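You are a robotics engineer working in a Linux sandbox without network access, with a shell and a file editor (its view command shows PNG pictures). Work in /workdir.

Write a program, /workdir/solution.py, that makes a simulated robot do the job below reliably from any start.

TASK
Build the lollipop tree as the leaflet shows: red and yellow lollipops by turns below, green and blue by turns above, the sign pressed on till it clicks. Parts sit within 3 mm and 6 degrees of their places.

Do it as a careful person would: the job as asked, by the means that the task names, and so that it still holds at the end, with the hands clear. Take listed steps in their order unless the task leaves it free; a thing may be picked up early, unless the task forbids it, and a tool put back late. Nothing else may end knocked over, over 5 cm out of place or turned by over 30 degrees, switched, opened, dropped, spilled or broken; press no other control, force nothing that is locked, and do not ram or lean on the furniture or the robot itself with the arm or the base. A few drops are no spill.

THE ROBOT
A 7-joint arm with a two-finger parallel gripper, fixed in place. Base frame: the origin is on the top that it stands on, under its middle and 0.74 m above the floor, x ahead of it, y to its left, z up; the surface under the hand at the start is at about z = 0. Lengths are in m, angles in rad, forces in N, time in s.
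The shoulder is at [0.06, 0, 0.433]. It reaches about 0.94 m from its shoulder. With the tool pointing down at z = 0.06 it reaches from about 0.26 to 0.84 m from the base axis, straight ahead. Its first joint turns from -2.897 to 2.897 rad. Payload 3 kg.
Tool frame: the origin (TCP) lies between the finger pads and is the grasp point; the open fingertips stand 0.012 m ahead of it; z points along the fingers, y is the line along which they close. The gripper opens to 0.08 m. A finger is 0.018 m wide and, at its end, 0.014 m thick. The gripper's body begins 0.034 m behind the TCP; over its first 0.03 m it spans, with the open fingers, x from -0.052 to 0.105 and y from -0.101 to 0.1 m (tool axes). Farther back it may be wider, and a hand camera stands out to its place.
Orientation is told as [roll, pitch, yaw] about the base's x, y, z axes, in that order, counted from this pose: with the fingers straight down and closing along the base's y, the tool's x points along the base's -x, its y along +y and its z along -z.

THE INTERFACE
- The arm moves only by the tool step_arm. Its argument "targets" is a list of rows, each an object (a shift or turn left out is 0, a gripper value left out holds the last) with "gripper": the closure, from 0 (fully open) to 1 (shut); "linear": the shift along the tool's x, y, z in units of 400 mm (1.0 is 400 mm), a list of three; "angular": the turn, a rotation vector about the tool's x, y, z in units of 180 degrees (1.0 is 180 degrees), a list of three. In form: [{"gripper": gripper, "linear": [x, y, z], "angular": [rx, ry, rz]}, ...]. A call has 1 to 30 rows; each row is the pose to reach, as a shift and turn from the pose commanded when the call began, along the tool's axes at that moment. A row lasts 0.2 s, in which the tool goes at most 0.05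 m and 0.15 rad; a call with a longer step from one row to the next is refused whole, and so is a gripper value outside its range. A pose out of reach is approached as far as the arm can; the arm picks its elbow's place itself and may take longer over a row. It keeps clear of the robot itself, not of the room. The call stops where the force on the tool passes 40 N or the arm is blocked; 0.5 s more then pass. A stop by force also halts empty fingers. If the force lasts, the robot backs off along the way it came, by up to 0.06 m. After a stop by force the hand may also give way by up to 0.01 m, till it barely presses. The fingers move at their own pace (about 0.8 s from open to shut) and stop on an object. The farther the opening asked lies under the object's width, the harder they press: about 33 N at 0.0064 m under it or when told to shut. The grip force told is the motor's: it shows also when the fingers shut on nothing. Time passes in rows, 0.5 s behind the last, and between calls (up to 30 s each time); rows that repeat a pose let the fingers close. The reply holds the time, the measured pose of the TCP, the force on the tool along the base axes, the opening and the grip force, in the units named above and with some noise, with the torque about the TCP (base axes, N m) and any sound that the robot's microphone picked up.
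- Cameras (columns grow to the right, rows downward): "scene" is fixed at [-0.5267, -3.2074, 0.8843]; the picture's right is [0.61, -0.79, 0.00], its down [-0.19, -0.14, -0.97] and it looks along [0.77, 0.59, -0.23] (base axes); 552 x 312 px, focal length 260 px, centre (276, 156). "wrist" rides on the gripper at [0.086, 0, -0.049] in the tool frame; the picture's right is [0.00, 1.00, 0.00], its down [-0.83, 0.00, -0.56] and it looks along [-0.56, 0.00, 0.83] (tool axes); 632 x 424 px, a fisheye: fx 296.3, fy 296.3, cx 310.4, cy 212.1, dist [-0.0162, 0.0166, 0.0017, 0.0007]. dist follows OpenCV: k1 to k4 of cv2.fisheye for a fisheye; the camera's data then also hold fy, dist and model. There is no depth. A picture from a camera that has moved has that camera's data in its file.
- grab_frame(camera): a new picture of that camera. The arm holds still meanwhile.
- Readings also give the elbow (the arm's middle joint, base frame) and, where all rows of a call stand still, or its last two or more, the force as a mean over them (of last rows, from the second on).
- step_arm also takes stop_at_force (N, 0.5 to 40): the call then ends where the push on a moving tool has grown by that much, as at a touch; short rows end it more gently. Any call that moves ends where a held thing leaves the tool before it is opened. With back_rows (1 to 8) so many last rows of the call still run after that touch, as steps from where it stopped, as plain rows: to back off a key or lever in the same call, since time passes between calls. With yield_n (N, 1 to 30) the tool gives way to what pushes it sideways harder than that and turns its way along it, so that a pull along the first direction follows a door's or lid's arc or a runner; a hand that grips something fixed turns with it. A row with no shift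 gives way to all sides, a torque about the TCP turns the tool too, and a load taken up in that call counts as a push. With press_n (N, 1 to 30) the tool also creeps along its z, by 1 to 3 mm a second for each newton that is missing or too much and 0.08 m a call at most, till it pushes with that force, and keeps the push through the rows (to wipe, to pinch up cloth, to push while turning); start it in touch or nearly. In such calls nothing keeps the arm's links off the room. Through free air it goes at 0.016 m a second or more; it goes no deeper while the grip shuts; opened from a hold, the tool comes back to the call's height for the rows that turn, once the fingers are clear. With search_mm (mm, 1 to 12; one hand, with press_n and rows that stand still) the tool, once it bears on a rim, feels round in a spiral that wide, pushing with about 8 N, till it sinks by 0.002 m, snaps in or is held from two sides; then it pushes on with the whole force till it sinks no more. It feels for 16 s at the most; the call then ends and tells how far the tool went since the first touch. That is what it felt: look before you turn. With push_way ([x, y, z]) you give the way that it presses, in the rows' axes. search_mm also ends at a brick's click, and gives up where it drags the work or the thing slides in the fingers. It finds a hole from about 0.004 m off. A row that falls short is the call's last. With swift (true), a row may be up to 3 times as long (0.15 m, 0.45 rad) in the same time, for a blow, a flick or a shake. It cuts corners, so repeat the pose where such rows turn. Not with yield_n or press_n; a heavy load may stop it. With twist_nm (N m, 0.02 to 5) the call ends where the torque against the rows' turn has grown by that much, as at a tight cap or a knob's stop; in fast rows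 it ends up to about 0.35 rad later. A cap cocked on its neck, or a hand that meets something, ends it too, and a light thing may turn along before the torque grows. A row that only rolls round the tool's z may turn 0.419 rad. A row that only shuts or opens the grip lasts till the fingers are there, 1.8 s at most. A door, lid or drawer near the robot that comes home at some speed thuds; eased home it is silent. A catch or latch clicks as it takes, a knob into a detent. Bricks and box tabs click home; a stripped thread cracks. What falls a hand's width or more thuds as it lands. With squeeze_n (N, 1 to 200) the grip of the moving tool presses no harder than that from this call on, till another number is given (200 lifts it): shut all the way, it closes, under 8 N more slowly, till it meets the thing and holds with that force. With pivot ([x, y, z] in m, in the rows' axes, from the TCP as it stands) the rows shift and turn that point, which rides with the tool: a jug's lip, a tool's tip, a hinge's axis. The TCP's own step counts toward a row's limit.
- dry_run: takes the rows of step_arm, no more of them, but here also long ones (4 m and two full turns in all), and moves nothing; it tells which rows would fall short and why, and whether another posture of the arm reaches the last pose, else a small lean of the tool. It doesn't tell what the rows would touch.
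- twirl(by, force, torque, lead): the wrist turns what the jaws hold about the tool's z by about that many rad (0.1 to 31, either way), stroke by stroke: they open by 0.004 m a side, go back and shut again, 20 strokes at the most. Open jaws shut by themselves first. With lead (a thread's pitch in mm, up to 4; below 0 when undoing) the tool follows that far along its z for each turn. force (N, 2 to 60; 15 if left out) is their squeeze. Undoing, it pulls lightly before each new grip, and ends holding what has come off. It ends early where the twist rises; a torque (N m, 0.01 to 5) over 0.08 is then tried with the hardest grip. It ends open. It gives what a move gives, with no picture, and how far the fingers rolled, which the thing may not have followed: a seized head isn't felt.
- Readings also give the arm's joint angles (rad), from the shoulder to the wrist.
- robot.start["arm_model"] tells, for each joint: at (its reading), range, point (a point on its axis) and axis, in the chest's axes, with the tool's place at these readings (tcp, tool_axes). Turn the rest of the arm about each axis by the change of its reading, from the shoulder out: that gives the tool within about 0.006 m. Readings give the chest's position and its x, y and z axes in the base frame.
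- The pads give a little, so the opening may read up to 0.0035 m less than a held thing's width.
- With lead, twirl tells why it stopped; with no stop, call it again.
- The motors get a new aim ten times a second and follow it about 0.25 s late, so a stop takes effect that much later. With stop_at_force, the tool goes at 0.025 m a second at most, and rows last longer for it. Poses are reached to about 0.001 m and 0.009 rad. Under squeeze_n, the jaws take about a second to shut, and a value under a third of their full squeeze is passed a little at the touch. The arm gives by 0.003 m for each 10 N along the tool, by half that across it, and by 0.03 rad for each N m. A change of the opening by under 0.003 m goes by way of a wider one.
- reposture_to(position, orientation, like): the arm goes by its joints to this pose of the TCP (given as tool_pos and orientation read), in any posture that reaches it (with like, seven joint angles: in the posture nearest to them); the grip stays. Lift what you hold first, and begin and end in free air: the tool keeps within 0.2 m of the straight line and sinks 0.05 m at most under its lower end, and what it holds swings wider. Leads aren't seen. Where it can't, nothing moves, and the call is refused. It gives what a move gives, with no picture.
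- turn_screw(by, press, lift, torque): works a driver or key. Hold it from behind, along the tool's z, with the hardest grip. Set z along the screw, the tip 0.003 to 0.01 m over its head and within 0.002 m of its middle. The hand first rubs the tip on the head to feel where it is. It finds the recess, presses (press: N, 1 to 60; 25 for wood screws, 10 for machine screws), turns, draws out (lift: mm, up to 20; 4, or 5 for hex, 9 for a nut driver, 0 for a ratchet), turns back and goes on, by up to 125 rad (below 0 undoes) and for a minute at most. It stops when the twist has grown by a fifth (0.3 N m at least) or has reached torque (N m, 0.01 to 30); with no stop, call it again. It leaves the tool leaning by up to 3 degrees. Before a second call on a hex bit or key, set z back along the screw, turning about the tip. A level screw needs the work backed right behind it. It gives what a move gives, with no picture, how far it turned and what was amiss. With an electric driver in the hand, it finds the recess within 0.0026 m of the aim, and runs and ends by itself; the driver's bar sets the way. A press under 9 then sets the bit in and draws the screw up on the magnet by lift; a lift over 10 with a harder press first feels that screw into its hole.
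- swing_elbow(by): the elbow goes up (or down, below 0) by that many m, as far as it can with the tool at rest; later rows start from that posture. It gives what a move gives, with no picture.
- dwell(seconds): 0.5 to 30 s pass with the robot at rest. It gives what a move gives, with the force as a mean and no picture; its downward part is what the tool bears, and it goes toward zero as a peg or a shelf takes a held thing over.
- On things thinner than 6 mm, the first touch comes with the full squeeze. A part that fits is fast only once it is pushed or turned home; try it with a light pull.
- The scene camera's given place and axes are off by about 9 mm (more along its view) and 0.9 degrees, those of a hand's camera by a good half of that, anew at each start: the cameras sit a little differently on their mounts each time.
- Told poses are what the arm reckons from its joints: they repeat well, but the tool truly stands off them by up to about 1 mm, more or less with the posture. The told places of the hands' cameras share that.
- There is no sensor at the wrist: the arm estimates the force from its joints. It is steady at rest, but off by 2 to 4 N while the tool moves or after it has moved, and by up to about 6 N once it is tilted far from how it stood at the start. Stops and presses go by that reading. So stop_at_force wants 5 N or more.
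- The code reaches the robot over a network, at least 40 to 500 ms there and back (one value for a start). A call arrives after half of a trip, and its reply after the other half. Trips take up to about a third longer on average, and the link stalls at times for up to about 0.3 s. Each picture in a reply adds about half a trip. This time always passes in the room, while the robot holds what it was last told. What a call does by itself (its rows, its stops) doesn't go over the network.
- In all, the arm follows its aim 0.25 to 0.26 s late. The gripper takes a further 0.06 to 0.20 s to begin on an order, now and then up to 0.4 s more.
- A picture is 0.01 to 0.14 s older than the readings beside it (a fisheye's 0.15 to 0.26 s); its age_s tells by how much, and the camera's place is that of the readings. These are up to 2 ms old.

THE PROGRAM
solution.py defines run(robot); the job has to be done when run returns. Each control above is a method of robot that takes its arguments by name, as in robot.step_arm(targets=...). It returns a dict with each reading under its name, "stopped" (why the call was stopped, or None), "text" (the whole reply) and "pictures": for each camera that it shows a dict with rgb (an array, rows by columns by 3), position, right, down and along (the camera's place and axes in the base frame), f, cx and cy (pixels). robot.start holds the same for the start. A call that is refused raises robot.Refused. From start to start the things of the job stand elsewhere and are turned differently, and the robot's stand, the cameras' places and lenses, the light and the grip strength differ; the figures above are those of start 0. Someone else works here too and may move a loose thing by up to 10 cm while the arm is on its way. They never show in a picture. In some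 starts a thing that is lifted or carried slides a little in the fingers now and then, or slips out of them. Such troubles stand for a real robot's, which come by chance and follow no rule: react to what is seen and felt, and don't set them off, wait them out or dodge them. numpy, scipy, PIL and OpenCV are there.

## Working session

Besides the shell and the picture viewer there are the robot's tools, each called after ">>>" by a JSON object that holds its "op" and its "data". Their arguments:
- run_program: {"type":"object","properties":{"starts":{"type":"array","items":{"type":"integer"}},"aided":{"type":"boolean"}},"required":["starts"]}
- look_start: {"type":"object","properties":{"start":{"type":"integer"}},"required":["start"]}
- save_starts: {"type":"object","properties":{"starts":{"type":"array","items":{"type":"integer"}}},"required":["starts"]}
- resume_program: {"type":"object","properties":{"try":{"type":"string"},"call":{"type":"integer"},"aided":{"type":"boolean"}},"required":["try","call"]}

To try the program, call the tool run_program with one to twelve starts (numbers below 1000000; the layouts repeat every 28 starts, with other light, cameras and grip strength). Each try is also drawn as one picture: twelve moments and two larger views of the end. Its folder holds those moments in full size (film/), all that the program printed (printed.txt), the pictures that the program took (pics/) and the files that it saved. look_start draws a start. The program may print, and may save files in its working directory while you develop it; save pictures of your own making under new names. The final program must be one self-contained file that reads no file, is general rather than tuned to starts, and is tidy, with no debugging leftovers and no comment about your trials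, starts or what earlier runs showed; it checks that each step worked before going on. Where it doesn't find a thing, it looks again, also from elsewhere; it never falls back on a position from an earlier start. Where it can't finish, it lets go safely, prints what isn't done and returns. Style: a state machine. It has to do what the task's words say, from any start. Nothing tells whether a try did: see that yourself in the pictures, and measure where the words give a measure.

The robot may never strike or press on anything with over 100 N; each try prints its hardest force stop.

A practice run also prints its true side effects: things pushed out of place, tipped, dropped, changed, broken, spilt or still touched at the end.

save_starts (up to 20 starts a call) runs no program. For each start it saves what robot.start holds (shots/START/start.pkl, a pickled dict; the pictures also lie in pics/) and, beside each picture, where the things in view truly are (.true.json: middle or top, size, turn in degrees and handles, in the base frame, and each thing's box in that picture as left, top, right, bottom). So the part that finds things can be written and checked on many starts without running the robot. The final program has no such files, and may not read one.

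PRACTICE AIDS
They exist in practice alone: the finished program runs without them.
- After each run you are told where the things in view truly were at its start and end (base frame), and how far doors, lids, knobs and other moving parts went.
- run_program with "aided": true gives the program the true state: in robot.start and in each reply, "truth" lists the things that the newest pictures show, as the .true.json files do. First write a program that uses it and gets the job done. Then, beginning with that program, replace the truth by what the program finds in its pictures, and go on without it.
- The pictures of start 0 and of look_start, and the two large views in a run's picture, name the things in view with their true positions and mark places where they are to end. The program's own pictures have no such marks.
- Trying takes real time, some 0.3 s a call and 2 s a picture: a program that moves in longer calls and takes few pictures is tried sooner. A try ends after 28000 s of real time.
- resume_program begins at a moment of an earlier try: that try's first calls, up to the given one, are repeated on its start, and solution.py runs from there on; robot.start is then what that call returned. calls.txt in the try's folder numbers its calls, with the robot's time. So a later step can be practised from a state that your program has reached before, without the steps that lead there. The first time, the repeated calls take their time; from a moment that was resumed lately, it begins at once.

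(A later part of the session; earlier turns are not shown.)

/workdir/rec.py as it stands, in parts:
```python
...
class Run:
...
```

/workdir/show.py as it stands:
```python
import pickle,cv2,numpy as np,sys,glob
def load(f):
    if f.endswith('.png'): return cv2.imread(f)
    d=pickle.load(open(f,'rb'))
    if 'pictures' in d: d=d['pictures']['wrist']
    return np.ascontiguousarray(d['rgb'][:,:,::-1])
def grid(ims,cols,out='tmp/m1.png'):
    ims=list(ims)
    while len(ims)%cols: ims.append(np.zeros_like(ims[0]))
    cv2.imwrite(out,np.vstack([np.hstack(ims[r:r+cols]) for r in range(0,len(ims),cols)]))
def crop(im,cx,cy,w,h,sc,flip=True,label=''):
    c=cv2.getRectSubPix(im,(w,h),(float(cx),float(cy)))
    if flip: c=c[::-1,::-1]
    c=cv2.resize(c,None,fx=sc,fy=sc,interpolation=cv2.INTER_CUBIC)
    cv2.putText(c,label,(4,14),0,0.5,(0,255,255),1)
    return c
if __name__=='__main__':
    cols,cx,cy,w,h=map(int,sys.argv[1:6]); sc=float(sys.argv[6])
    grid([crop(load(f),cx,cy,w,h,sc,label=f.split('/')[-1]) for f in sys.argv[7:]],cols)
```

```bash
cd /workdir; cat src/70*; cat harness.py
```

```text
# ---------------------------------------------------------------- the job

IN_HAND = np.array([0.0005, 0.0005, 0.0005, 0.01, 0.01, 0.1])
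STANDING = np.array([0.01, 0.01, 0.0004, 0.01, 0.01, 0.2])
TOUCH = 6.0


class Job:
    """The state machine: each state is a method that returns the next one."""

    def __init__(self, robot):
        self.arm = Arm(robot)
        self.tree, self.loose, self.blocks, self.fixtures = None, [], [], ROBOT_BEADS
        self.part = self.hold = self.route = self.socket = None
        self.setbacks = 0

    def run(self, state):
        while state:
            state = state()

    # ---- what stands about

    def others(self):
        return [part for part in self.tree.parts() + self.loose + self.blocks if part is not self.part]

    def beads(self, pole=True):
        beads = np.vstack([self.fixtures] + [part.beads() for part in self.others()])
        return beads if pole else beads[norm((beads[:, :3] - self.tree.guide.pose.p) * FLAT) > 0.002]

    def rise(self):
        return self.arm.pose.p[2] > TRAVEL_HEIGHT - 0.005 or self.arm.move(aloft(self.arm.pose))

    def view_from(self, pose, learn_seat=False):
        postures, reached = self.arm.kinematics.inverse([pose])
        if reached[0] and self.arm.travel(pose, postures[0]):
            self.arm.move(pose)
            return [self.arm.look(learn_seat)]
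        return []

    def setback(self, reason, state):
        print(reason)
        self.setbacks += 1
        return state if self.setbacks < 4 else self.finish

    # ---- states

    def seek_foot(self):
        views = [self.arm.look()]
        self.rise()
        for angle in (0.0, 0.7, -0.7, 1.3, -1.3, None):
            poses = standing_poses(FOOT, Chart(views, np.array([0.4, 0, 0]), 0.8))
            if poses:
                self.tree = Tree(Part(FOOT, poses[0]))
                return self.survey
            if angle is not None:
                views += self.view_from(Pose(tool_axes(angle, -0.2), 0.45 * heading(angle) + 0.42 * UP))
        return self.finish

    def survey(self):
        rig, foot, self.part = self.arm.rig, self.tree.stack[0], None
        self.rise()
        self.arm.set_gap(FULL_GAP)
        views, first = [], rig.gains is None
        for k, side in enumerate((-1.55, 0.0, 1.55, 3.1)):
            yaw = bearing(foot.pose.p - self.arm.kinematics.points[0]) + side
            high = Pose(tool_axes(yaw, -0.3), foot.pose.p - 0.08 * heading(yaw) + 0.41 * UP)
            low = Pose(tool_axes(yaw), foot.pose.p - 0.02 * heading(yaw) + (0.27 if first else 0.33) * UP)
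            for pose in (low, high) if k % 2 else (high, low):
                views += self.view_from(pose, first)
        return self.take_stock(views)

    def take_stock(self, views):
        rig, foot = self.arm.rig, self.tree.stack[0]
        first = rig.gains is None
        if first:
            foot.pose = standing_poses(FOOT, Chart(views, foot.pose.p, 0.25))[0]
            fit([foot], views, reaches=(12, 8, 5, 3), calibrate=True)
            rig.gains = table_gains(views, foot)
        chart = Chart(views, foot.pose.p, 0.75)
        self.loose = []
        for shape in list(SEATS)[len(self.tree.stack) - 1:]:
            part, score = best_fit(shape, standing_poses(shape, chart), views, self.tree.parts(), within=2.0)
            if score > 0.6:
                self.loose.append(part)
                if first and shape in TIER_PAINTS:
                    fit([foot] + self.loose, views, reaches=(4, 3, 2, 2), calibrate=True)
        self.blocks = []
        for paint, shape in LOLLIPOPS.items():
            found = []
            for pose in standing_poses(shape, chart):
                block = Part(BLOCK_PIECE, upright(pose.p * FLAT))
                found.append((*best_fit(shape, [pose], views, [block], reaches=(4, 3, 2, 2), within=1.6), block))
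            count = (4 if paint in TIER_PAINTS[LARGE_TIER] else 2) - list(self.tree.filled.values()).count(paint)
            for part, score, block in sorted(found, key=lambda entry: -entry[1])[:count]:
                if score > 0.25:
                    self.loose.append(part)
                    self.blocks.append(block)
        self.fixtures = np.vstack([ROBOT_BEADS, leaflet_beads(chart), carton_beads(chart, self.loose + [foot])])
        return self.choose

    def plan_pick(self, shape, socket):
        """The loose part of this shape that is best taken home, and the route to it."""
        grip, kinematics, best, best_cost = GRIPS[shape], self.arm.kinematics, (None, None), np.inf
        around, at_tree = self.beads(), self.beads(pole=False)
        for lean in grip.leans:
            if lean_cost(lean) + 0.2 >= best_cost:
                break
            routes = fit_routes(self.tree, shape, grip.tool(0.0, lean).inverse(), socket)
            home = best_route(kinematics, routes, grip.opening, at_tree)
            for part in self.loose:
                if home and part.shape is shape and lean_cost(lean) + home.cost + 0.2 < best_cost:
                    pick = best_route(kinematics, pick_routes(part, lean), grip.opening, around)
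                    if pick and lean_cost(lean) + home.cost + pick.cost < best_cost:
                        best, best_cost = (part, pick), lean_cost(lean) + home.cost + pick.cost
        return best

    def choose(self):
        wanted = self.tree.wanted()
        if not wanted:
            return self.finish
        for shape, self.socket in wanted:
            self.part, self.route = self.plan_pick(shape, self.socket)
            if self.route:
                return self.approach
        return self.setback('No part to go on with was found within reach.', self.survey)

    def approach(self):
        arm, part = self.arm, self.part
        self.rise()
        arm.travel(self.route.path[0], self.route.postures[0])
        arm.set_gap(GRIPS[part.shape].opening)
        views = []
        for stage in (1, 2):
            if not arm.move(self.route.path[stage], rest=1):
                return self.setback('The way to the part was barred.', self.survey)
            views.append(arm.look())
            found, score = best_fit(part.shape, [part.pose], views, self.others(), STANDING, within=2.0)
            if score < 0.4:
                arm.move(self.route.path[1])
                return self.setback('The part is no longer where it was.', self.survey)
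            part.pose = found.pose
            self.route = pick_route(part, *self.route.choice)
        return self.grasp

    def grasp(self):
        arm, part, grip = self.arm, self.part, GRIPS[self.part.shape]
        if not arm.move(*self.route.path[2:], step=0.01, stop_at_force=10):
            arm.move(*self.route.path[2:0:-1])
            return self.setback('The fingers met something.', self.survey)
        arm.set_gap(0.0)
        if abs(arm.gap - grip.width) > 0.004:
            arm.set_gap(grip.opening)
            arm.move(*self.route.path[2:0:-1])
            return self.setback('The grip missed.', self.survey)
        if part.shape is SIGN:
            part.pose = part.pose @ upright((0, 0, 0), wrap(self.route.choice[0], np.pi))
        self.hold = arm.pose.inverse() @ part.pose
        self.loose.remove(part)
        arm.move(arm.pose.shifted(0.035 * UP), step=0.01)
        arm.move(self.route.back[-1], rest=1)
        return self.carry

    def gauge(self, view):
        """Measures how the part sits in the fingers; tells whether it is there."""
        self.part.pose = view.tool @ self.hold
        found, score = best_fit(self.part.shape, [self.part.pose], [view], self.others(), IN_HAND, within=2.0)
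        if score > 0.3:
            self.part.pose, self.hold = found.pose, view.tool.inverse() @ found.pose
        return score > 0.3

    def carry(self):
        arm, shape = self.arm, self.part.shape
        if not self.gauge(arm.look()):
            return self.setback('The part is not in the fingers.', self.finish)
        self.route = best_route(arm.kinematics, fit_routes(self.tree, shape, self.hold, self.socket), GRIPS[shape].opening,
                                self.beads(pole=False))
        if not self.route:
            return self.setback('No way home.', self.finish)
        self.rise()
        arm.travel(self.route.path[0], self.route.postures[0])
        return self.align

    def align(self):
        arm, shape, choice = self.arm, self.part.shape, self.route.choice
        guide = self.tree.guide if shape in SEATS else self.tree.part(choice[0][0])
        for stage in (0, 1, 2, 2, 2):
            if not arm.move(self.route.path[stage], rest=1):
                return self.setback('The way to the tree was barred.', self.finish)
            view = arm.look()
            if not self.gauge(view):
                return self.setback('The part is not in the fingers.', self.finish)
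            if self.tree.track(guide, [view], [self.part]) is False:
                return self.setback('The tree is no longer where it was.', self.finish)
            self.route = fit_route(self.tree, shape, self.hold, choice)
            if stage == 2 and norm((arm.pose @ self.hold).p - (self.route.path[2] @ self.hold).p) < 0.001:
                break
        return self.insert

    def insert(self):
        arm, shape, (entry, end) = self.arm, self.part.shape, self.route.path[2:]
        way = unit(end.p - entry.p)
        ahead = unit(entry.R[:, 0] - way * (entry.R[:, 0] @ way))
        beside = np.cross(way, ahead)
        for a, b in ((0, 0), (1, 0), (-1, 0), (0, 1), (0, -1), (2, 0), (-2, 0)):
            shift = 0.0013 * (a * ahead + b * beside)
            arm.move(entry.shifted(shift))
            arm.sounds = []
            arm.move(end.shifted(shift + way * (0.004 if shape not in SEATS or shape is SIGN else 0)), step=0.002 if shape not in (LARGE_TIER, SPACER) else 0.005, stop_at_force=TOUCH)
            _log('   insert short', a, b, round((end.p - arm.pose.p) @ way, 4), arm.sounds)
            if (end.p - arm.pose.p) @ way < 0.008:
                return self.release
            arm.look()
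        arm.move(entry)
        return self.setback('The part did not go in.', self.finish)

    def release(self):
        arm, shape = self.arm, self.part.shape
        pose = arm.pose @ self.hold
        arm.set_gap(GRIPS[shape].opening)
        arm.move(arm.pose @ BACK_OFF, step=0.02)
        arm.move(self.route.back[-1], rest=1)
        if shape in SEATS:
            self.tree.stack.append(Part(shape, self.tree.seat(shape, pose.yaw)))
        else:
            self.tree.filled[self.route.choice[0]] = shape.paint
        arm.look()
        self.part = self.hold = None
        return self.choose

    def finish(self):
        self.arm.look()
        self.rise()
        self.arm.look()
        return None


def run(robot):
    job = Job(robot)
    job.run(job.seek_foot)


# ================= DEV HARNESS
import pickle as _pk, time as _tm, sys as _sys, traceback as _tb
class _Rec:
    def __init__(s, robot):
        s._r, s.start, s.Refused, s.n, s.clock = robot, robot.start, robot.Refused, 0, 0
        s.f = open('rec.pkl', 'wb'); _pk.dump(('start', {}, robot.start), s.f)
    def __getattr__(s, name):
        def f(**kw):
            s.n += 1
            try: r = getattr(s._r, name)(**kw)
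            except s.Refused as e:
                _pk.dump((name, kw, str(e)), s.f); _log('   REFUSED', name, e); raise
            _pk.dump((name, kw, r), s.f); s.f.flush()
            if r.get('stopped') or r.get('heard'): _log('   call', s.n, name, 'stopped:', (r.get('stopped') or '')[:60], 'heard:', r.get('heard'), r.get('contact_force'))
            s.clock = r.get('clock', getattr(s, 'clock', 0))
            return r
        return f
_LOG = None
def _log(*a):
    print(*a, file=_LOG or _sys.stdout, flush=True)
def _f(p): return np.round(np.array(p) * 1000, 1).tolist()
_print = print
def _instrument(rec):
    g = globals()
    def wrap_state(name):
        fn = getattr(Job, name)
        def w(self, *a, **k):
            t = _tm.time(); n = rec.n
            _log(f'[{n}] t={getattr(rec, "clock", 0):.0f} {name}', self.part.shape.name if self.part else '')
            _SNAP[n] = (name, _dumps(self)); _pk.dump((n, name, _SNAP[n][1]), _SF); _SF.flush()
            r = fn(self, *a, **k)
            if name in ('choose', 'carry') and self.route is not None and self.part: _log('   route', self.part.shape.name, _f(self.part.pose.p), _fmt(self.route.choice), round(self.route.cost, 2), np.round(self.route.postures[-1], 2) if self.route.postures is not None else '', f'{_tm.time() - t:.1f}s')
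            if name == 'survey': _log('   loose', [(p.shape.name[:6], _f(p.pose.p)) for p in self.loose], 'foot', _f(self.tree.stack[0].pose.p), 'err', _f(self.arm.rig.error))
            return r
        setattr(Job, name, w)
    for name in _STATES: 
        if hasattr(Job, name): wrap_state(name)
    bf = g['best_fit']
    def best_fit(shape, poses, views, *a, **k):
        p, s = bf(shape, poses, views, *a, **k)
        if len(views) <= 3 and p is not None:
            d = poses[0].inverse() @ p.pose
            _log(f'   fit@{rec.n} {shape.name} score {s:.2f} shift', _f(p.pose.p - poses[0].p), 'turn', np.round(np.degrees(turn_of(d.R)), 1).tolist())
            _FITS.append((rec.n, shape.name, p.pose.R, p.pose.p, poses[0].R, poses[0].p, s, views[0].rig.error, views[0].rig.gains, views[0].rig.seat.R, views[0].rig.seat.p))
        return p, s
    g['best_fit'] = best_fit
    sb = Job.setback
    def setback(self, reason, *a):
        _log('   SETBACK', reason, '|', self.arm.stopped); return sb(self, reason, *a)
    Job.setback = setback
def _fmt(c):
    if isinstance(c, tuple): return '(' + ' '.join(_fmt(x) for x in c) + ')'
    return c.name if isinstance(c, Shape) else str(round(float(c), 2))
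_FITS = []; _SNAP = {}; _SF = None
import io as _io
_SH = {s.name: s for s in [FOOT, LARGE_TIER, SMALL_TIER, SPACER, SIGN, BLOCK_PIECE, *LOLLIPOPS.values()]}
def _dumps(job):
    f = _io.BytesIO(); p = _pk.Pickler(f)
    def pid(o):
        if isinstance(o, Shape): return ('shape', o.name)
        if isinstance(o, _Rec): return ('robot',)
        if isinstance(o, View): return ('none',)
        if isinstance(o, type) and o.__name__ in globals() and globals()[o.__name__] is o: return ('class', o.__name__)
        if o is job: return ('job',)
    p.persistent_id = pid; p.dump(job.__dict__); return f.getvalue()
def _loads(b, rec):
    job = Job.__new__(Job); u = _pk.Unpickler(_io.BytesIO(b))
    u.persistent_load = lambda k: {'shape': lambda: _SH[k[1]], 'robot': lambda: rec, 'none': lambda: None, 'class': lambda: globals()[k[1]], 'job': lambda: job}[k[0]]()
    job.__dict__.update(u.load()); return job
def _snaps(run):
    out = []
    with open(f'/workdir/runs/{run}/states.pkl', 'rb') as f:
        while True:
            try: out.append(_pk.load(f))
            except Exception: return out
def _resume(rec, run, n, name=None):
    n, name, b = [s for s in _snaps(run) if s[0] == n and name in (None, s[1])][0]
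    job = _loads(b, rec); rec.n = n
    _pk.dump(('resumed', {}, (run, n)), rec.f)
    if 'experiment' in globals(): return experiment(job)
    job.run(getattr(job, name))
_STATES = 'seek_foot survey choose approach grasp carry align insert release finish check inspect put_back press search'.split()
_run = run
def run(robot):
    global _LOG, _SF
    _SF = open('states.pkl', 'wb')
    _LOG = open('log.txt', 'w')
    rec = _Rec(robot); _instrument(rec); t = _tm.time()
    try: _resume(rec, *_RESUME) if '_RESUME' in globals() else _run(rec)
    except Exception: _log(_tb.format_exc()); print(_tb.format_exc()[-600:])
    _pk.dump(_FITS, open('fits.pkl', 'wb'))
    print('calls', rec.n, 'clock', rec.clock, 'real', round(_tm.time() - t))
```

```bash
cd /workdir; cat rec.py snap.py mkworld.py t_plan.py allplan.sh ed.py; ls runs
```

```text
from dev import *
import sys
np.set_printoptions(precision=2,suppress=True,linewidth=200)
SH={s.name:s for s in [FOOT,LARGE_TIER,SMALL_TIER,SPACER,SIGN,*LOLLIPOPS.values()]}
def rundir(r): return (glob.glob('runs/'+r.replace('s','_start') if '_' not in r else 'runs/'+r) or sorted(glob.glob(f'runs/{r}*')))[-1]
class Run:
    def __init__(s,r):
        s.dir=rundir(r); s.calls=[]
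        with open(s.dir+'/rec.pkl','rb') as f:
            while True:
                try: s.calls.append(pickle.load(f))
                except Exception: break
        if len(s.calls)>1 and s.calls[1][0]=='resumed':
            r,n=s.calls[1][2]; old=Run(r); s.calls=old.calls[:n+1]+s.calls[2:]; s.old=[f for f in old.fits if f[0]<=n]
        try: s.fits=getattr(s,'old',[])+pickle.load(open(s.dir+'/fits.pkl','rb'))
        except Exception: s.fits=[]
    def state(s,n):
        while not isinstance(s.calls[n][2],dict) or 'finger_gap' not in s.calls[n][2]: n-=1
        return s.calls[n][2]
    def looks(s): return [n for n,c in enumerate(s.calls) if c[0]=='grab_frame']
    def view(s,n):
        f=min(s.fits,key=lambda f:abs(f[0]-n)); rig=Rig(Pose(f[9],f[10])); rig.error,rig.gains=f[7],f[8]
        return View(s.calls[n][2]['pictures']['wrist'],rig,s.state(n)['finger_gap'])
    def parts(s,n,prior=False): return [Part(SH[f[1]],Pose(*(f[4:6] if prior else f[2:4]))) for f in s.fits if f[0]==n and f[1] in SH]
if __name__=='__main__':
    import os
    if os.path.exists('tmp/m1.png'): os.remove('tmp/m1.png')
    R=Run(sys.argv[1]); cols=int(sys.argv[2]); sc=float(sys.argv[3]); box=list(map(int,sys.argv[4].split(','))) if ',' in sys.argv[4] else None; ims=[]
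    for a in sys.argv[5:]:
        n=min(R.looks(),key=lambda k:abs(k-int(a.rstrip('r')))); v=R.view(n); P=[] if a.endswith('r') else R.parts(n)
        im=draw(v,P,P,sc=sc)
        if box: x,y,w,h=[int(b*sc) for b in box]; im=np.ascontiguousarray(im[y:y+h,x:x+w])
        cv2.putText(im,a,(4,14),0,0.5,(0,255,255),1); ims.append(im)
    show.grid(ims,cols)
from rec import *
import io,core
SHX=dict(SH,block=BLOCK_PIECE)
def snaps(R):
    out=[]
    with open(R.dir+'/states.pkl','rb') as f:
        while True:
            try: out.append(pickle.load(f))
            except Exception: return out
def job_of(b):
    job=Job.__new__(Job); u=pickle.Unpickler(io.BytesIO(b))
    u.persistent_load=lambda k:{'shape':lambda:SHX[k[1]],'robot':lambda:None,'none':lambda:None,'class':lambda:getattr(core,k[1]),'job':lambda:job}[k[0]]()
    job.__dict__.update(u.load()); return job
def job_at(R,n,name=None): return job_of([s for s in snaps(R) if s[0]==n and name in (None,s[1])][0][2])
from rec import *
import types
def world(vs,start,foot):
    job=Job(types.SimpleNamespace(start=start)); job.arm.rig=vs[0].rig; job.arm.rig.error=np.zeros(6); job.arm.rig.gains=None
    job.tree=Tree(Part(FOOT,upright(foot*FLAT))); job.take_stock(vs)
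    return dict(start={k:v for k,v in start.items()},foot=job.tree.stack[0].pose,loose=[(p.shape.name,p.pose) for p in job.loose],blocks=[p.pose for p in job.blocks],fixtures=job.fixtures)
if __name__=='__main__':
  for a in sys.argv[1:]:
    if a.startswith('r'):
        R=Run(a[1:]); s=int(R.dir.split('start')[1])%28; looks=R.looks()[1:9]; vs=[R.view(n) for n in looks]
        for v in vs: v.rig=vs[0].rig
        st=R.calls[0][2]; vs[0].rig.gains=None; foot=standing_poses(FOOT,Chart(vs,np.array([0.4,0,0]),0.8))[0].p
    else:
        s=int(a); vs=load_views(f'data/s{s}/v*.pkl'); st=pickle.load(open(f'data/s{s}/start.pkl','rb')); foot=np.array([t for t in truth_of(s) if 'foot' in t['name']][0]['centre'])
    w=world(vs,st,foot); print(s,len(w['loose'])); pickle.dump(w,open(f'worlds/{s}.pk','wb'))
from rec import *
import types,time,os
def fmt(c):
    if isinstance(c, tuple): return '(' + ' '.join(fmt(x) for x in c) + ')'
    return c.name[0] if isinstance(c, Shape) else str(round(float(c), 2))
def load(s):
    w=pickle.load(open(f'worlds/{s}.pk','rb')); job=Job(types.SimpleNamespace(start=w['start']))
    job.tree=Tree(Part(FOOT,w['foot'])); job.loose=[Part(SH[n],p) for n,p in w['loose']]; job.blocks=[Part(BLOCK_PIECE,p) for p in w['blocks']]; job.fixtures=np.vstack([ROBOT_BEADS,w['fixtures'][np.isin(w['fixtures'][:,3],(0.025,0.026))]])
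    return job
def sim(s,verbose):
    job=load(s); out=[]; t0=time.time()
    while job.tree.wanted():
        t=time.time(); job.setbacks=0; st=job.choose()
        if st!=job.approach:
            sh=job.tree.wanted()[0][0]; out.append('FAIL '+sh.name)
            if sh not in SEATS: out.append(str([(p.shape.paint,p.pose.p[:2].round(2)) for p in job.loose])+str([(fmt(k),p.paint) for p,k in job.tree.wanted()])); break
            job.loose=[p for p in job.loose if p.shape is not sh]; job.tree.stack.append(Part(sh,job.tree.seat(sh,job.tree.guide.pose.yaw))); continue
        p,r=job.part,job.route; g=GRIPS[p.shape]; hold=g.tool(0.0 if p.shape is SIGN else r.choice[0],r.choice[1]).inverse(); job.loose.remove(p)
        h=best_route(job.arm.kinematics,fit_routes(job.tree,p.shape,hold,job.socket),g.opening,job.beads(pole=False))
        if h is None: out.append('NOHOME '+p.shape.name); break
        if verbose: print(p.shape.name[:6],p.pose.p[:2],fmt(r.choice),round(r.cost,2),r.postures[-1],r.postures[1],'|',fmt(h.choice),round(h.cost,2),round(time.time()-t,1))
        out.append(f'{r.cost:.1f}/{h.cost:.1f}'+(f'<{r.choice[1][0]},{r.choice[1][1]}>' if any(r.choice[1]) else ''))
        if p.shape in SEATS: job.tree.stack.append(Part(p.shape,job.tree.seat(p.shape,job.tree.guide.pose.yaw+h.choice)))
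        else: job.tree.filled[h.choice[0]]=p.shape.paint
        job.part=None
    print(s,f'{time.time()-t0:.0f}s',*out,flush=True)
if __name__=='__main__':
    for s in ([int(a) for a in sys.argv[1:] if a!='-q'] or sorted(int(f[:-3]) for f in os.listdir('worlds'))): sim(s,len(sys.argv)==2)
#!/bin/bash
W=($(ls worlds | sed 's/.pk//' | sort -n)); [ $# -gt 0 ] && W=("$@")
printf '%s\n' "${W[@]}" | OMP_NUM_THREADS=1 xargs -P2 -I{} python3 t_plan.py {} -q | grep -v '^No part' | sort -n
def sub(f,*pairs):
    s=open(f).read()
    for a,b in zip(pairs[::2],pairs[1::2]):
        assert a in s,(f,a); s=s.replace(a,b)
    open(f,'w').write(s)
002_start1
004_start0
005_start2
006_start2
007_start2
008_start0
008_start1
008_start10
008_start11
008_start15
008_start18
008_start21
008_start27
008_start3
008_start6
009_start2
010_start2
011_start2
012_start15
013_start2
014_start2
015_start2
016_start2
017_start2
018_start0
018_start1
018_start15
018_start6
```

View /workdir/start0/pics/000_wrist.png

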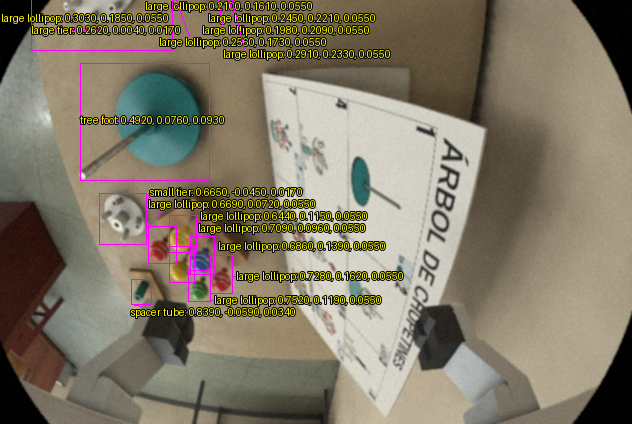

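```bash
cd /workdir; ls runs/018_start6 runs/018_start6/film | head -50; head -90 runs/018_start6/log.txt | cut -c1-220; cat dev.py
```

```text
runs/018_start6:
calls.txt
film
film.png
fits.pkl
log.txt
pics
printed.txt
rec.pkl
solution.py
states.pkl

runs/018_start6/film:
00_0s.png
01_24s.png
02_68s.png
03_92s.png
04_120s.png
05_159s.png
06_214s.png
07_270s.png
08_338s.png
09_418s.png
10_543s.png
11_659s.png
[0] t=0 seek_foot 
[2] t=1 survey 
   loose [('large ', [221.8, 178.7, 0.0]), ('spacer', [601.5, 546.7, 12.0]), ('small ', [536.2, 448.8, -0.0]), ('sign', [667.1, 572.1, 12.0]), ('red lo', [44.3, 265.1, 89.0]), ('red lo', [534.4, 703.8, 89.0]), ('red lo',
[27] t=26 choose 
   route large tier [221.8, 178.7, 0.0] (0.0 (-0.35 0.0)) 0.37 [0.79 0.58 0.03 2.8  0.01 0.1  0.03] 1.1s
[27] t=26 approach large tier
   fit@31 large tier score 0.97 shift [-0.8, 0.6, 0.1] turn [0.2, -0.2, 0.1]
   fit@33 large tier score 0.97 shift [-0.1, -0.2, 0.0] turn [-0.2, -0.1, -0.0]
[33] t=49 grasp large tier
[37] t=56 carry large tier
   fit@38 large tier score 0.91 shift [-0.2, 0.1, 0.2] turn [-0.0, 0.0, -0.0]
   route large tier [221.3, 179.7, 117.0] 1.29 0.0 [ 1.04  0.54 -0.02  2.06 -0.11  0.88 -0.19] 5.7s
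[40] t=59 align large tier
   fit@42 large tier score 0.73 shift [-0.0, 0.0, -0.0] turn [0.0, 0.0, 0.0]
   fit@42 foot score 0.00 shift [0.0, 0.0, 0.0] turn [0.0, 0.0, 0.0]
   fit@44 large tier score 0.80 shift [-0.0, 0.0, 0.0] turn [-0.0, -0.0, 0.0]
   fit@44 foot score 0.00 shift [0.0, 0.0, 0.0] turn [0.0, 0.0, 0.0]
   fit@46 large tier score 0.78 shift [-0.0, -0.0, -0.0] turn [-0.0, 0.0, 0.0]
   fit@46 foot score 0.00 shift [0.0, 0.0, 0.0] turn [0.0, 0.0, 0.0]
[46] t=64 insert large tier
   insert short 0 0 0.0001 []
[48] t=68 release large tier
[52] t=72 choose 
   route spacer [601.5, 546.7, 12.0] (2.79 (0.0 0.0)) 0.17 [ 0.79  1.33 -0.    0.89 -0.    0.92 -2.  ] 0.1s
[52] t=72 approach spacer
   fit@57 spacer score 1.00 shift [0.2, -0.6, -0.3] turn [0.5, 0.8, 0.0]
   fit@59 spacer score 0.95 shift [-0.5, -0.5, -0.0] turn [-0.3, 0.1, 0.0]
[59] t=81 grasp spacer
[63] t=88 carry spacer
   fit@64 spacer score 1.00 shift [0.5, 0.2, 1.3] turn [0.1, -0.5, 0.0]
   route spacer [602.0, 545.3, 122.2] 5.93 0.0 [ 1.    0.43 -0.    2.32 -0.    0.4  -2.75] 7.3s
[66] t=92 align spacer
   fit@68 spacer score 0.93 shift [0.1, -0.1, 0.1] turn [0.1, 0.0, -0.0]
   fit@68 large tier score 1.00 shift [-0.1, 0.1, -0.3] turn [0.1, -0.0, -0.0]
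   fit@70 spacer score 1.00 shift [0.1, 0.1, 0.2] turn [-0.0, -0.1, 0.0]
   fit@70 large tier score 0.96 shift [0.1, -0.3, -0.4] turn [0.1, 0.0, -0.1]
   fit@72 spacer score 0.97 shift [-0.1, -0.0, -0.1] turn [-0.1, -0.2, -0.0]
   fit@72 large tier score 0.99 shift [0.1, 0.0, -0.4] turn [0.2, 0.0, 0.0]
   fit@74 spacer score 0.97 shift [0.0, 0.0, -0.1] turn [-0.1, -0.2, -0.0]
   fit@74 large tier score 0.98 shift [0.2, 0.2, -0.4] turn [0.1, 0.0, 0.0]
[74] t=97 insert spacer
   insert short 0 0 -0.0001 []
[76] t=102 release spacer
[80] t=106 choose 
   route small tier [536.2, 448.8, -0.0] (5.41 (0.0 0.0)) 0.04 [0.76 0.99 0.   1.65 0.   0.5  0.75] 0.1s
[80] t=106 approach small tier
   fit@85 small tier score 0.98 shift [-0.1, -0.1, -0.2] turn [-0.2, -0.1, 0.0]
   fit@87 small tier score 0.97 shift [-0.1, 0.2, 0.1] turn [-0.1, 0.0, -0.1]
[87] t=118 grasp small tier
[91] t=124 carry small tier
   fit@92 small tier score 0.77 shift [-0.3, 0.5, 0.3] turn [0.2, -0.3, 0.0]
   route small tier [535.3, 449.3, 116.8] 2.36 0.0 [ 0.99  0.43 -0.    2.33 -0.    0.38 -1.79] 8.0s
[94] t=130 align small tier
   fit@96 small tier score 0.66 shift [1.4, 0.0, 1.4] turn [0.1, 0.9, 0.9]
   fit@96 large tier score 1.00 shift [0.1, 0.0, -0.4] turn [0.1, 0.0, -0.2]
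   fit@98 small tier score 0.78 shift [-0.9, -0.3, -1.4] turn [0.4, -0.9, -0.7]
   fit@98 large tier score 0.94 shift [-0.2, -0.6, -0.4] turn [0.1, -0.0, 0.1]
   fit@100 small tier score 0.83 shift [-0.0, -0.0, -0.1] turn [0.1, 0.1, 0.1]
   fit@100 large tier score 0.98 shift [-0.2, -0.6, -0.2] turn [0.1, -0.0, 0.1]
[100] t=134 insert small tier
   insert short 0 0 0.0003 []
[103] t=144 release small tier
[107] t=148 choose 
   route sign [667.1, 572.1, 12.0] (0.0 (0.45 0.0)) 0.02 [ 0.65  1.38  0.14  0.86  0.31  0.6  -1.  ] 0.7s
[107] t=148 approach sign
   fit@112 sign score 0.99 shift [-0.2, -1.3, -0.1] turn [-0.3, 0.4, -0.8]
   fit@114 sign score 0.99 shift [-0.0, 0.4, 0.6] turn [0.1, -0.6, -0.1]
[114] t=156 grasp sign
[118] t=163 carry sign
   fit@119 sign score 0.99 shift [-0.4, -0.2, 0.0] turn [-0.2, 0.5, 0.2]
   route sign [667.5, 571.0, 119.5] 0.0 0.0 [ 0.9   0.43  0.03  1.97  0.18  1.17 -2.83] 7.3s
[121] t=168 align sign
   fit@123 sign score 0.96 shift [0.9, -0.0, 0.0] turn [0.2, 0.8, 0.7]
   fit@123 small tier score 0.93 shift [0.2, 1.1, 0.1] turn [-0.0, -0.1, -0.2]
   fit@125 sign score 0.94 shift [-0.4, -0.0, 0.0] turn [-0.1, -0.3, -0.0]
   fit@125 small tier score 0.97 shift [-0.1, 0.2, -0.4] turn [-0.0, -0.2, 0.1]
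   fit@127 sign score 0.97 shift [0.0, 0.0, -0.0] turn [0.0, 0.0, -0.1]
   fit@127 small tier score 0.96 shift [0.1, -0.1, -0.2] turn [-0.1, -0.1, -0.0]
[127] t=172 insert sign
   call 129 step_arm stopped: stopped in row 14: the force on the tool changed by as much  heard: snap [2.1, 0.1, 1.3]
   insert short 0 0 0.0007 ['snap']
[129] t=177 release sign
[133] t=180 choose 
   route red lollipop [509.8, 599.9, 89.0] (1.57 (-0.2 0.0)) 0.2 [ 0.97  1.29 -0.03  0.83 -0.09  1.19 -0.57] 1.4s
[133] t=180 approach red lollipop
   fit@138 red lollipop score 0.60 shift [-1.9, 0.5, -0.0] turn [-0.0, 0.0, 0.0]
   fit@140 red lollipop score 0.79 shift [0.4, -3.2, -0.2] turn [-0.1, -0.0, -0.0]
[140] t=191 grasp red lollipop
[144] t=197 carry red lollipop
   fit@145 red lollipop score 0.85 shift [-0.0, 0.8, 1.2] turn [0.2, 0.1, -0.0]
import pickle,glob,json,numpy as np,cv2
import show
def truth_of(s):
    T={}
    for f in sorted(glob.glob(f'data/s{s}/*.pkl')):
        for t in pickle.load(open(f,'rb')).get('truth',[]): T[(t['name'],tuple(t['centre']))]=t
    return list(T.values())
STARTS=[0,1,3,6,10,11,15,18,21,27]
from core import *
def tool_of(d): return Pose(Rotation.from_euler('xyz',d['orientation']).as_matrix()@TOOL_DOWN,d['tool_pos'])
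def load_views(pattern,rig=None):
    ds=[pickle.load(open(f,'rb')) for f in sorted(glob.glob(pattern))]
    if rig is None:
        seats=[tool_of(d).inverse()@told_pose(d['pictures']['wrist']) for d in ds]
        rig=Rig(Pose(Rotation.from_matrix([s.R for s in seats]).mean().as_matrix(),np.mean([s.p for s in seats],0)))
    vs=[View(d['pictures']['wrist'],rig,d['finger_gap']) for d in ds]
    for v,d in zip(vs,ds): v.d=d
    return vs
def draw(v,parts,others=(),sc=2,size=None):
    im=cv2.resize(v.rgb[:,:,::-1].astype(np.uint8),None,fx=sc,fy=sc,interpolation=cv2.INTER_CUBIC); allp=[]
    for p in parts:
        pts,n,_,off,s=match(v,p,2,others)
        for q,x,st in zip(v.project(pts),off,s):
            cv2.circle(im,tuple(np.round(q*sc+(sc-1)/2).astype(int)),1 if sc>2 else 0,(0,255,0) if abs(x)<1 and st>5 else (0,0,255) if st>5 else (255,0,255),-1); allp.append(q)
    if size:
        c=(np.max(allp,0)+np.min(allp,0))/2*sc if allp else v.centre*sc
        return show.crop(im,c[0],c[1],size,size,1)
    return np.ascontiguousarray(im[::-1,::-1])
```

View /workdir/runs/018_start6/film.png

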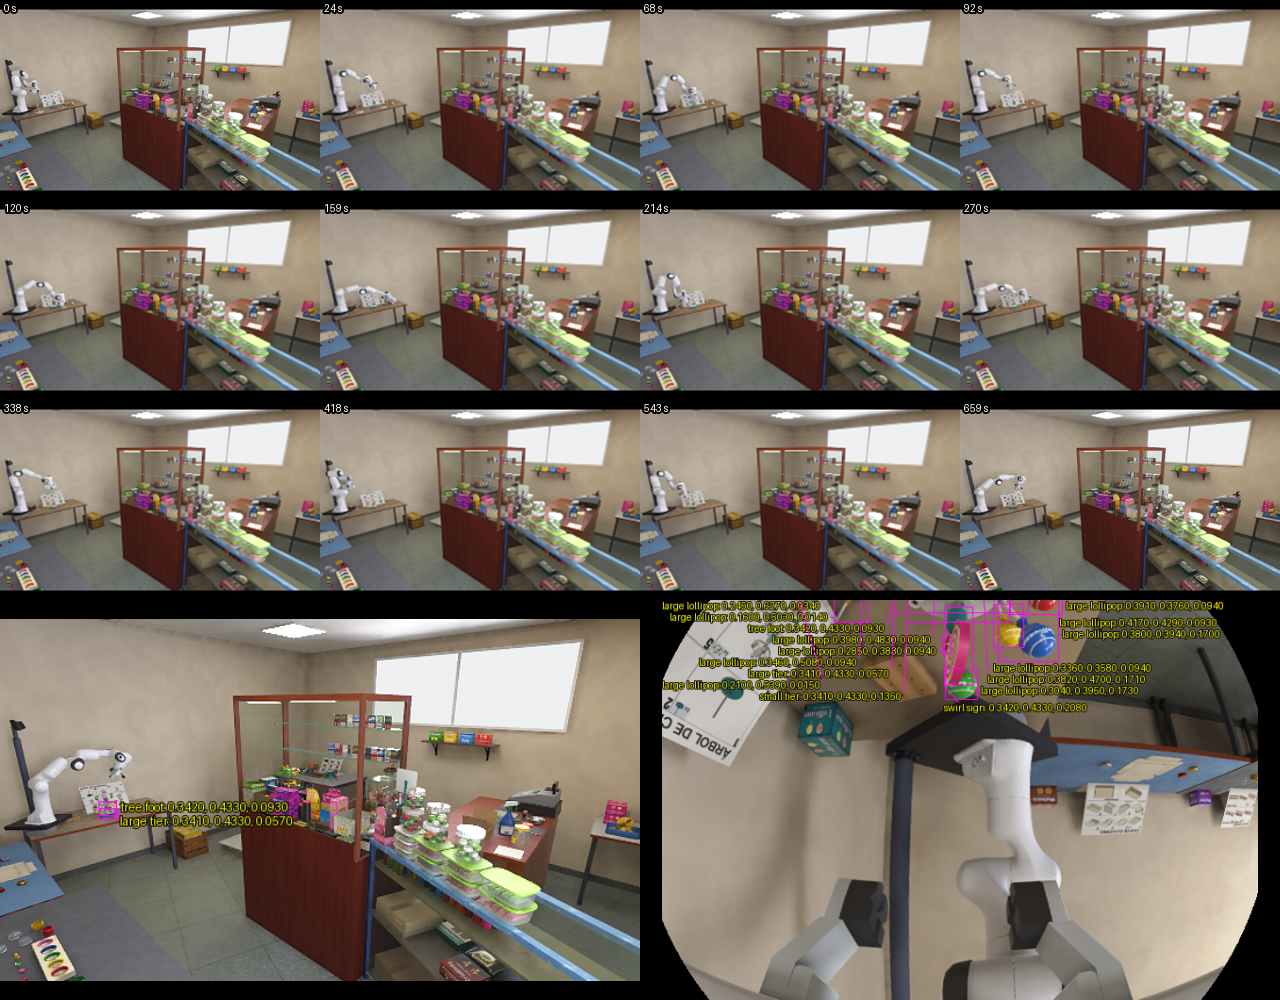

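```bash
cd /workdir; sed -n 90,135p runs/018_start6/log.txt | cut -c1-200; python3 - <<'E'
from rec import *
R=Run('018s6'); print(R.calls[129][2].keys()); print(R.calls[129][2]['text'][:1200])
R=Run('018s15'); 
for n,c in enumerate(R.calls):
    if isinstance(c[2],dict) and c[2].get('stopped'): print(n,c[0],c[2]['stopped'],c[2].get('heard'),c[2]['finger_gap'])
E
```

```text
   fit@145 red lollipop score 0.85 shift [-0.0, 0.8, 1.2] turn [0.2, 0.1, -0.0]
   route red lollipop [508.0, 598.4, 201.0] ((large tier 3.0) 1.57) 0.11 [ 1.31  0.4  -0.21  2.62 -0.1   0.02  0.71] 7.3s
[147] t=202 align red lollipop
   fit@149 red lollipop score 0.75 shift [0.1, 0.0, 0.4] turn [-0.3, -0.2, -0.1]
   fit@149 large tier score 0.98 shift [-0.7, -1.1, 0.8] turn [0.0, 0.0, 0.1]
   fit@151 red lollipop score 0.71 shift [-0.3, 0.9, 0.4] turn [-0.0, 0.1, 0.2]
   fit@151 large tier score 0.89 shift [-0.2, 0.2, -0.0] turn [-0.1, -0.1, -0.2]
   fit@153 red lollipop score 0.78 shift [0.2, 0.4, 0.3] turn [-0.0, -0.3, 0.1]
   fit@153 large tier score 0.91 shift [-0.9, 0.2, 0.6] turn [-0.1, -0.2, 0.0]
   fit@155 red lollipop score 0.66 shift [-0.2, -0.3, -0.5] turn [-1.3, 0.2, 0.2]
   fit@155 large tier score 0.86 shift [0.4, -0.3, 0.3] turn [-0.1, -0.1, -0.1]
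[155] t=208 insert red lollipop
   call 157 step_arm stopped: stopped in row 18: the force on the tool changed by as much  heard: None [-0.5, 0.7, 0.8]
   insert short 0 0 -0.0009 []
[157] t=214 release red lollipop
[161] t=217 choose 
   route yellow lollipop [471.2, 631.0, 89.0] (4.19 (-0.2 0.0)) 0.2 [ 0.99  1.04  0.01  1.4   0.01  0.5  -3.2 ] 0.9s
[161] t=217 approach yellow lollipop
   fit@166 yellow lollipop score 1.00 shift [-0.7, -0.0, 0.0] turn [-0.0, -0.0, 0.0]
   fit@168 yellow lollipop score 0.98 shift [0.7, 0.1, 0.1] turn [-0.1, -0.3, -0.1]
[168] t=229 grasp yellow lollipop
[172] t=236 carry yellow lollipop
   fit@173 yellow lollipop score 0.74 shift [0.4, -0.3, -0.0] turn [0.1, 0.5, 0.1]
   route yellow lollipop [471.3, 631.1, 199.6] ((large tier 4.0) 5.06) 0.08 [ 0.63  0.39  0.28  2.64  0.11  0.   -0.36] 8.6s
[175] t=242 align yellow lollipop
   fit@177 yellow lollipop score 0.66 shift [0.8, -0.7, 0.1] turn [0.3, -0.2, -0.0]
   fit@177 large tier score 0.95 shift [0.4, -1.1, -0.3] turn [0.1, -0.0, 1.9]
   fit@179 yellow lollipop score 0.84 shift [-0.5, 0.3, 0.3] turn [-0.5, -0.3, 0.1]
   fit@179 large tier score 0.90 shift [0.6, 1.0, 0.4] turn [0.0, -0.2, 0.1]
   fit@181 yellow lollipop score 0.83 shift [0.2, -0.0, 0.1] turn [-0.1, 0.0, 0.0]
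   fit@181 large tier score 0.89 shift [0.1, 0.1, -0.0] turn [-0.0, -0.3, 0.3]
[181] t=247 insert yellow lollipop
   call 183 step_arm stopped: stopped in row 18: the force on the tool changed by as much  heard: None [1.2, -0.8, 0.9]
   insert short 0 0 -0.0005 []
[183] t=252 release yellow lollipop
[187] t=256 choose 
   route yellow lollipop [537.7, 635.4, 89.0] (3.14 (-0.2 0.0)) 0.2 [ 0.99  1.26 -0.06  0.95 -0.15  0.82 -2.08] 1.0s
[187] t=256 approach yellow lollipop
   fit@192 yellow lollipop score 0.92 shift [0.2, -1.1, -0.0] turn [-0.0, 0.0, 0.0]
   fit@194 yellow lollipop score 0.94 shift [-0.1, -0.1, 0.2] turn [-0.0, -0.2, -0.1]
[194] t=266 grasp yellow lollipop
[198] t=272 carry yellow lollipop
   fit@199 yellow lollipop score 0.89 shift [0.1, 0.1, 1.0] turn [0.3, -1.2, -0.0]
   route yellow lollipop [537.8, 634.0, 202.2] ((large tier 2.0) 0.0) 0.02 [ 1.39  0.47 -0.22  2.4  -0.26  0.26  1.69] 8.1s
[201] t=280 align yellow lollipop
   fit@203 yellow lollipop score 0.86 shift [0.1, 0.7, 0.0] turn [0.1, -0.4, 0.3]
dict_keys(['stopped', 'text', 'clock', 'tool_pos', 'orientation', 'contact_force', 'moment', 'finger_gap', 'grip_force', 'joint angles', 'elbow', "joints allow a turn about the tool's z of", 'chest position', 'chest axes', 'heard', 'stopped in row 14', 'pictures'])
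clock: 176.9
tool_pos: [0.3484, 0.4373, 0.234]
orientation: [0.0, -0.466, -2.639]
contact_force: [2.1, 0.1, 1.3]
moment: [0.15, -0.05, 0.2]
finger_gap: 0.0074
grip_force: 26.3
joint angles: [0.867, 0.438, 0.065, 1.965, 0.175, 1.173, -2.815]
elbow: [0.1909, 0.1619, 0.684]
joints allow a turn about the tool's z of: [5.411, -0.873]
chest position: [-0.0001, 0.0001, 0.4329]
chest axes: [[1.0, 0.0, 0.0], [0.0, 1.0, 0.0], [0.0, 0.0, 1.0]]
heard: snap
stopped in row 14: the force on the tool changed by as much as was asked; the commanded pose now lies on the row's line, as far along as the tool got
91 step_arm stopped in row 7: the held thing left the tool; the commanded pose is now the measured one thud 0.0
```

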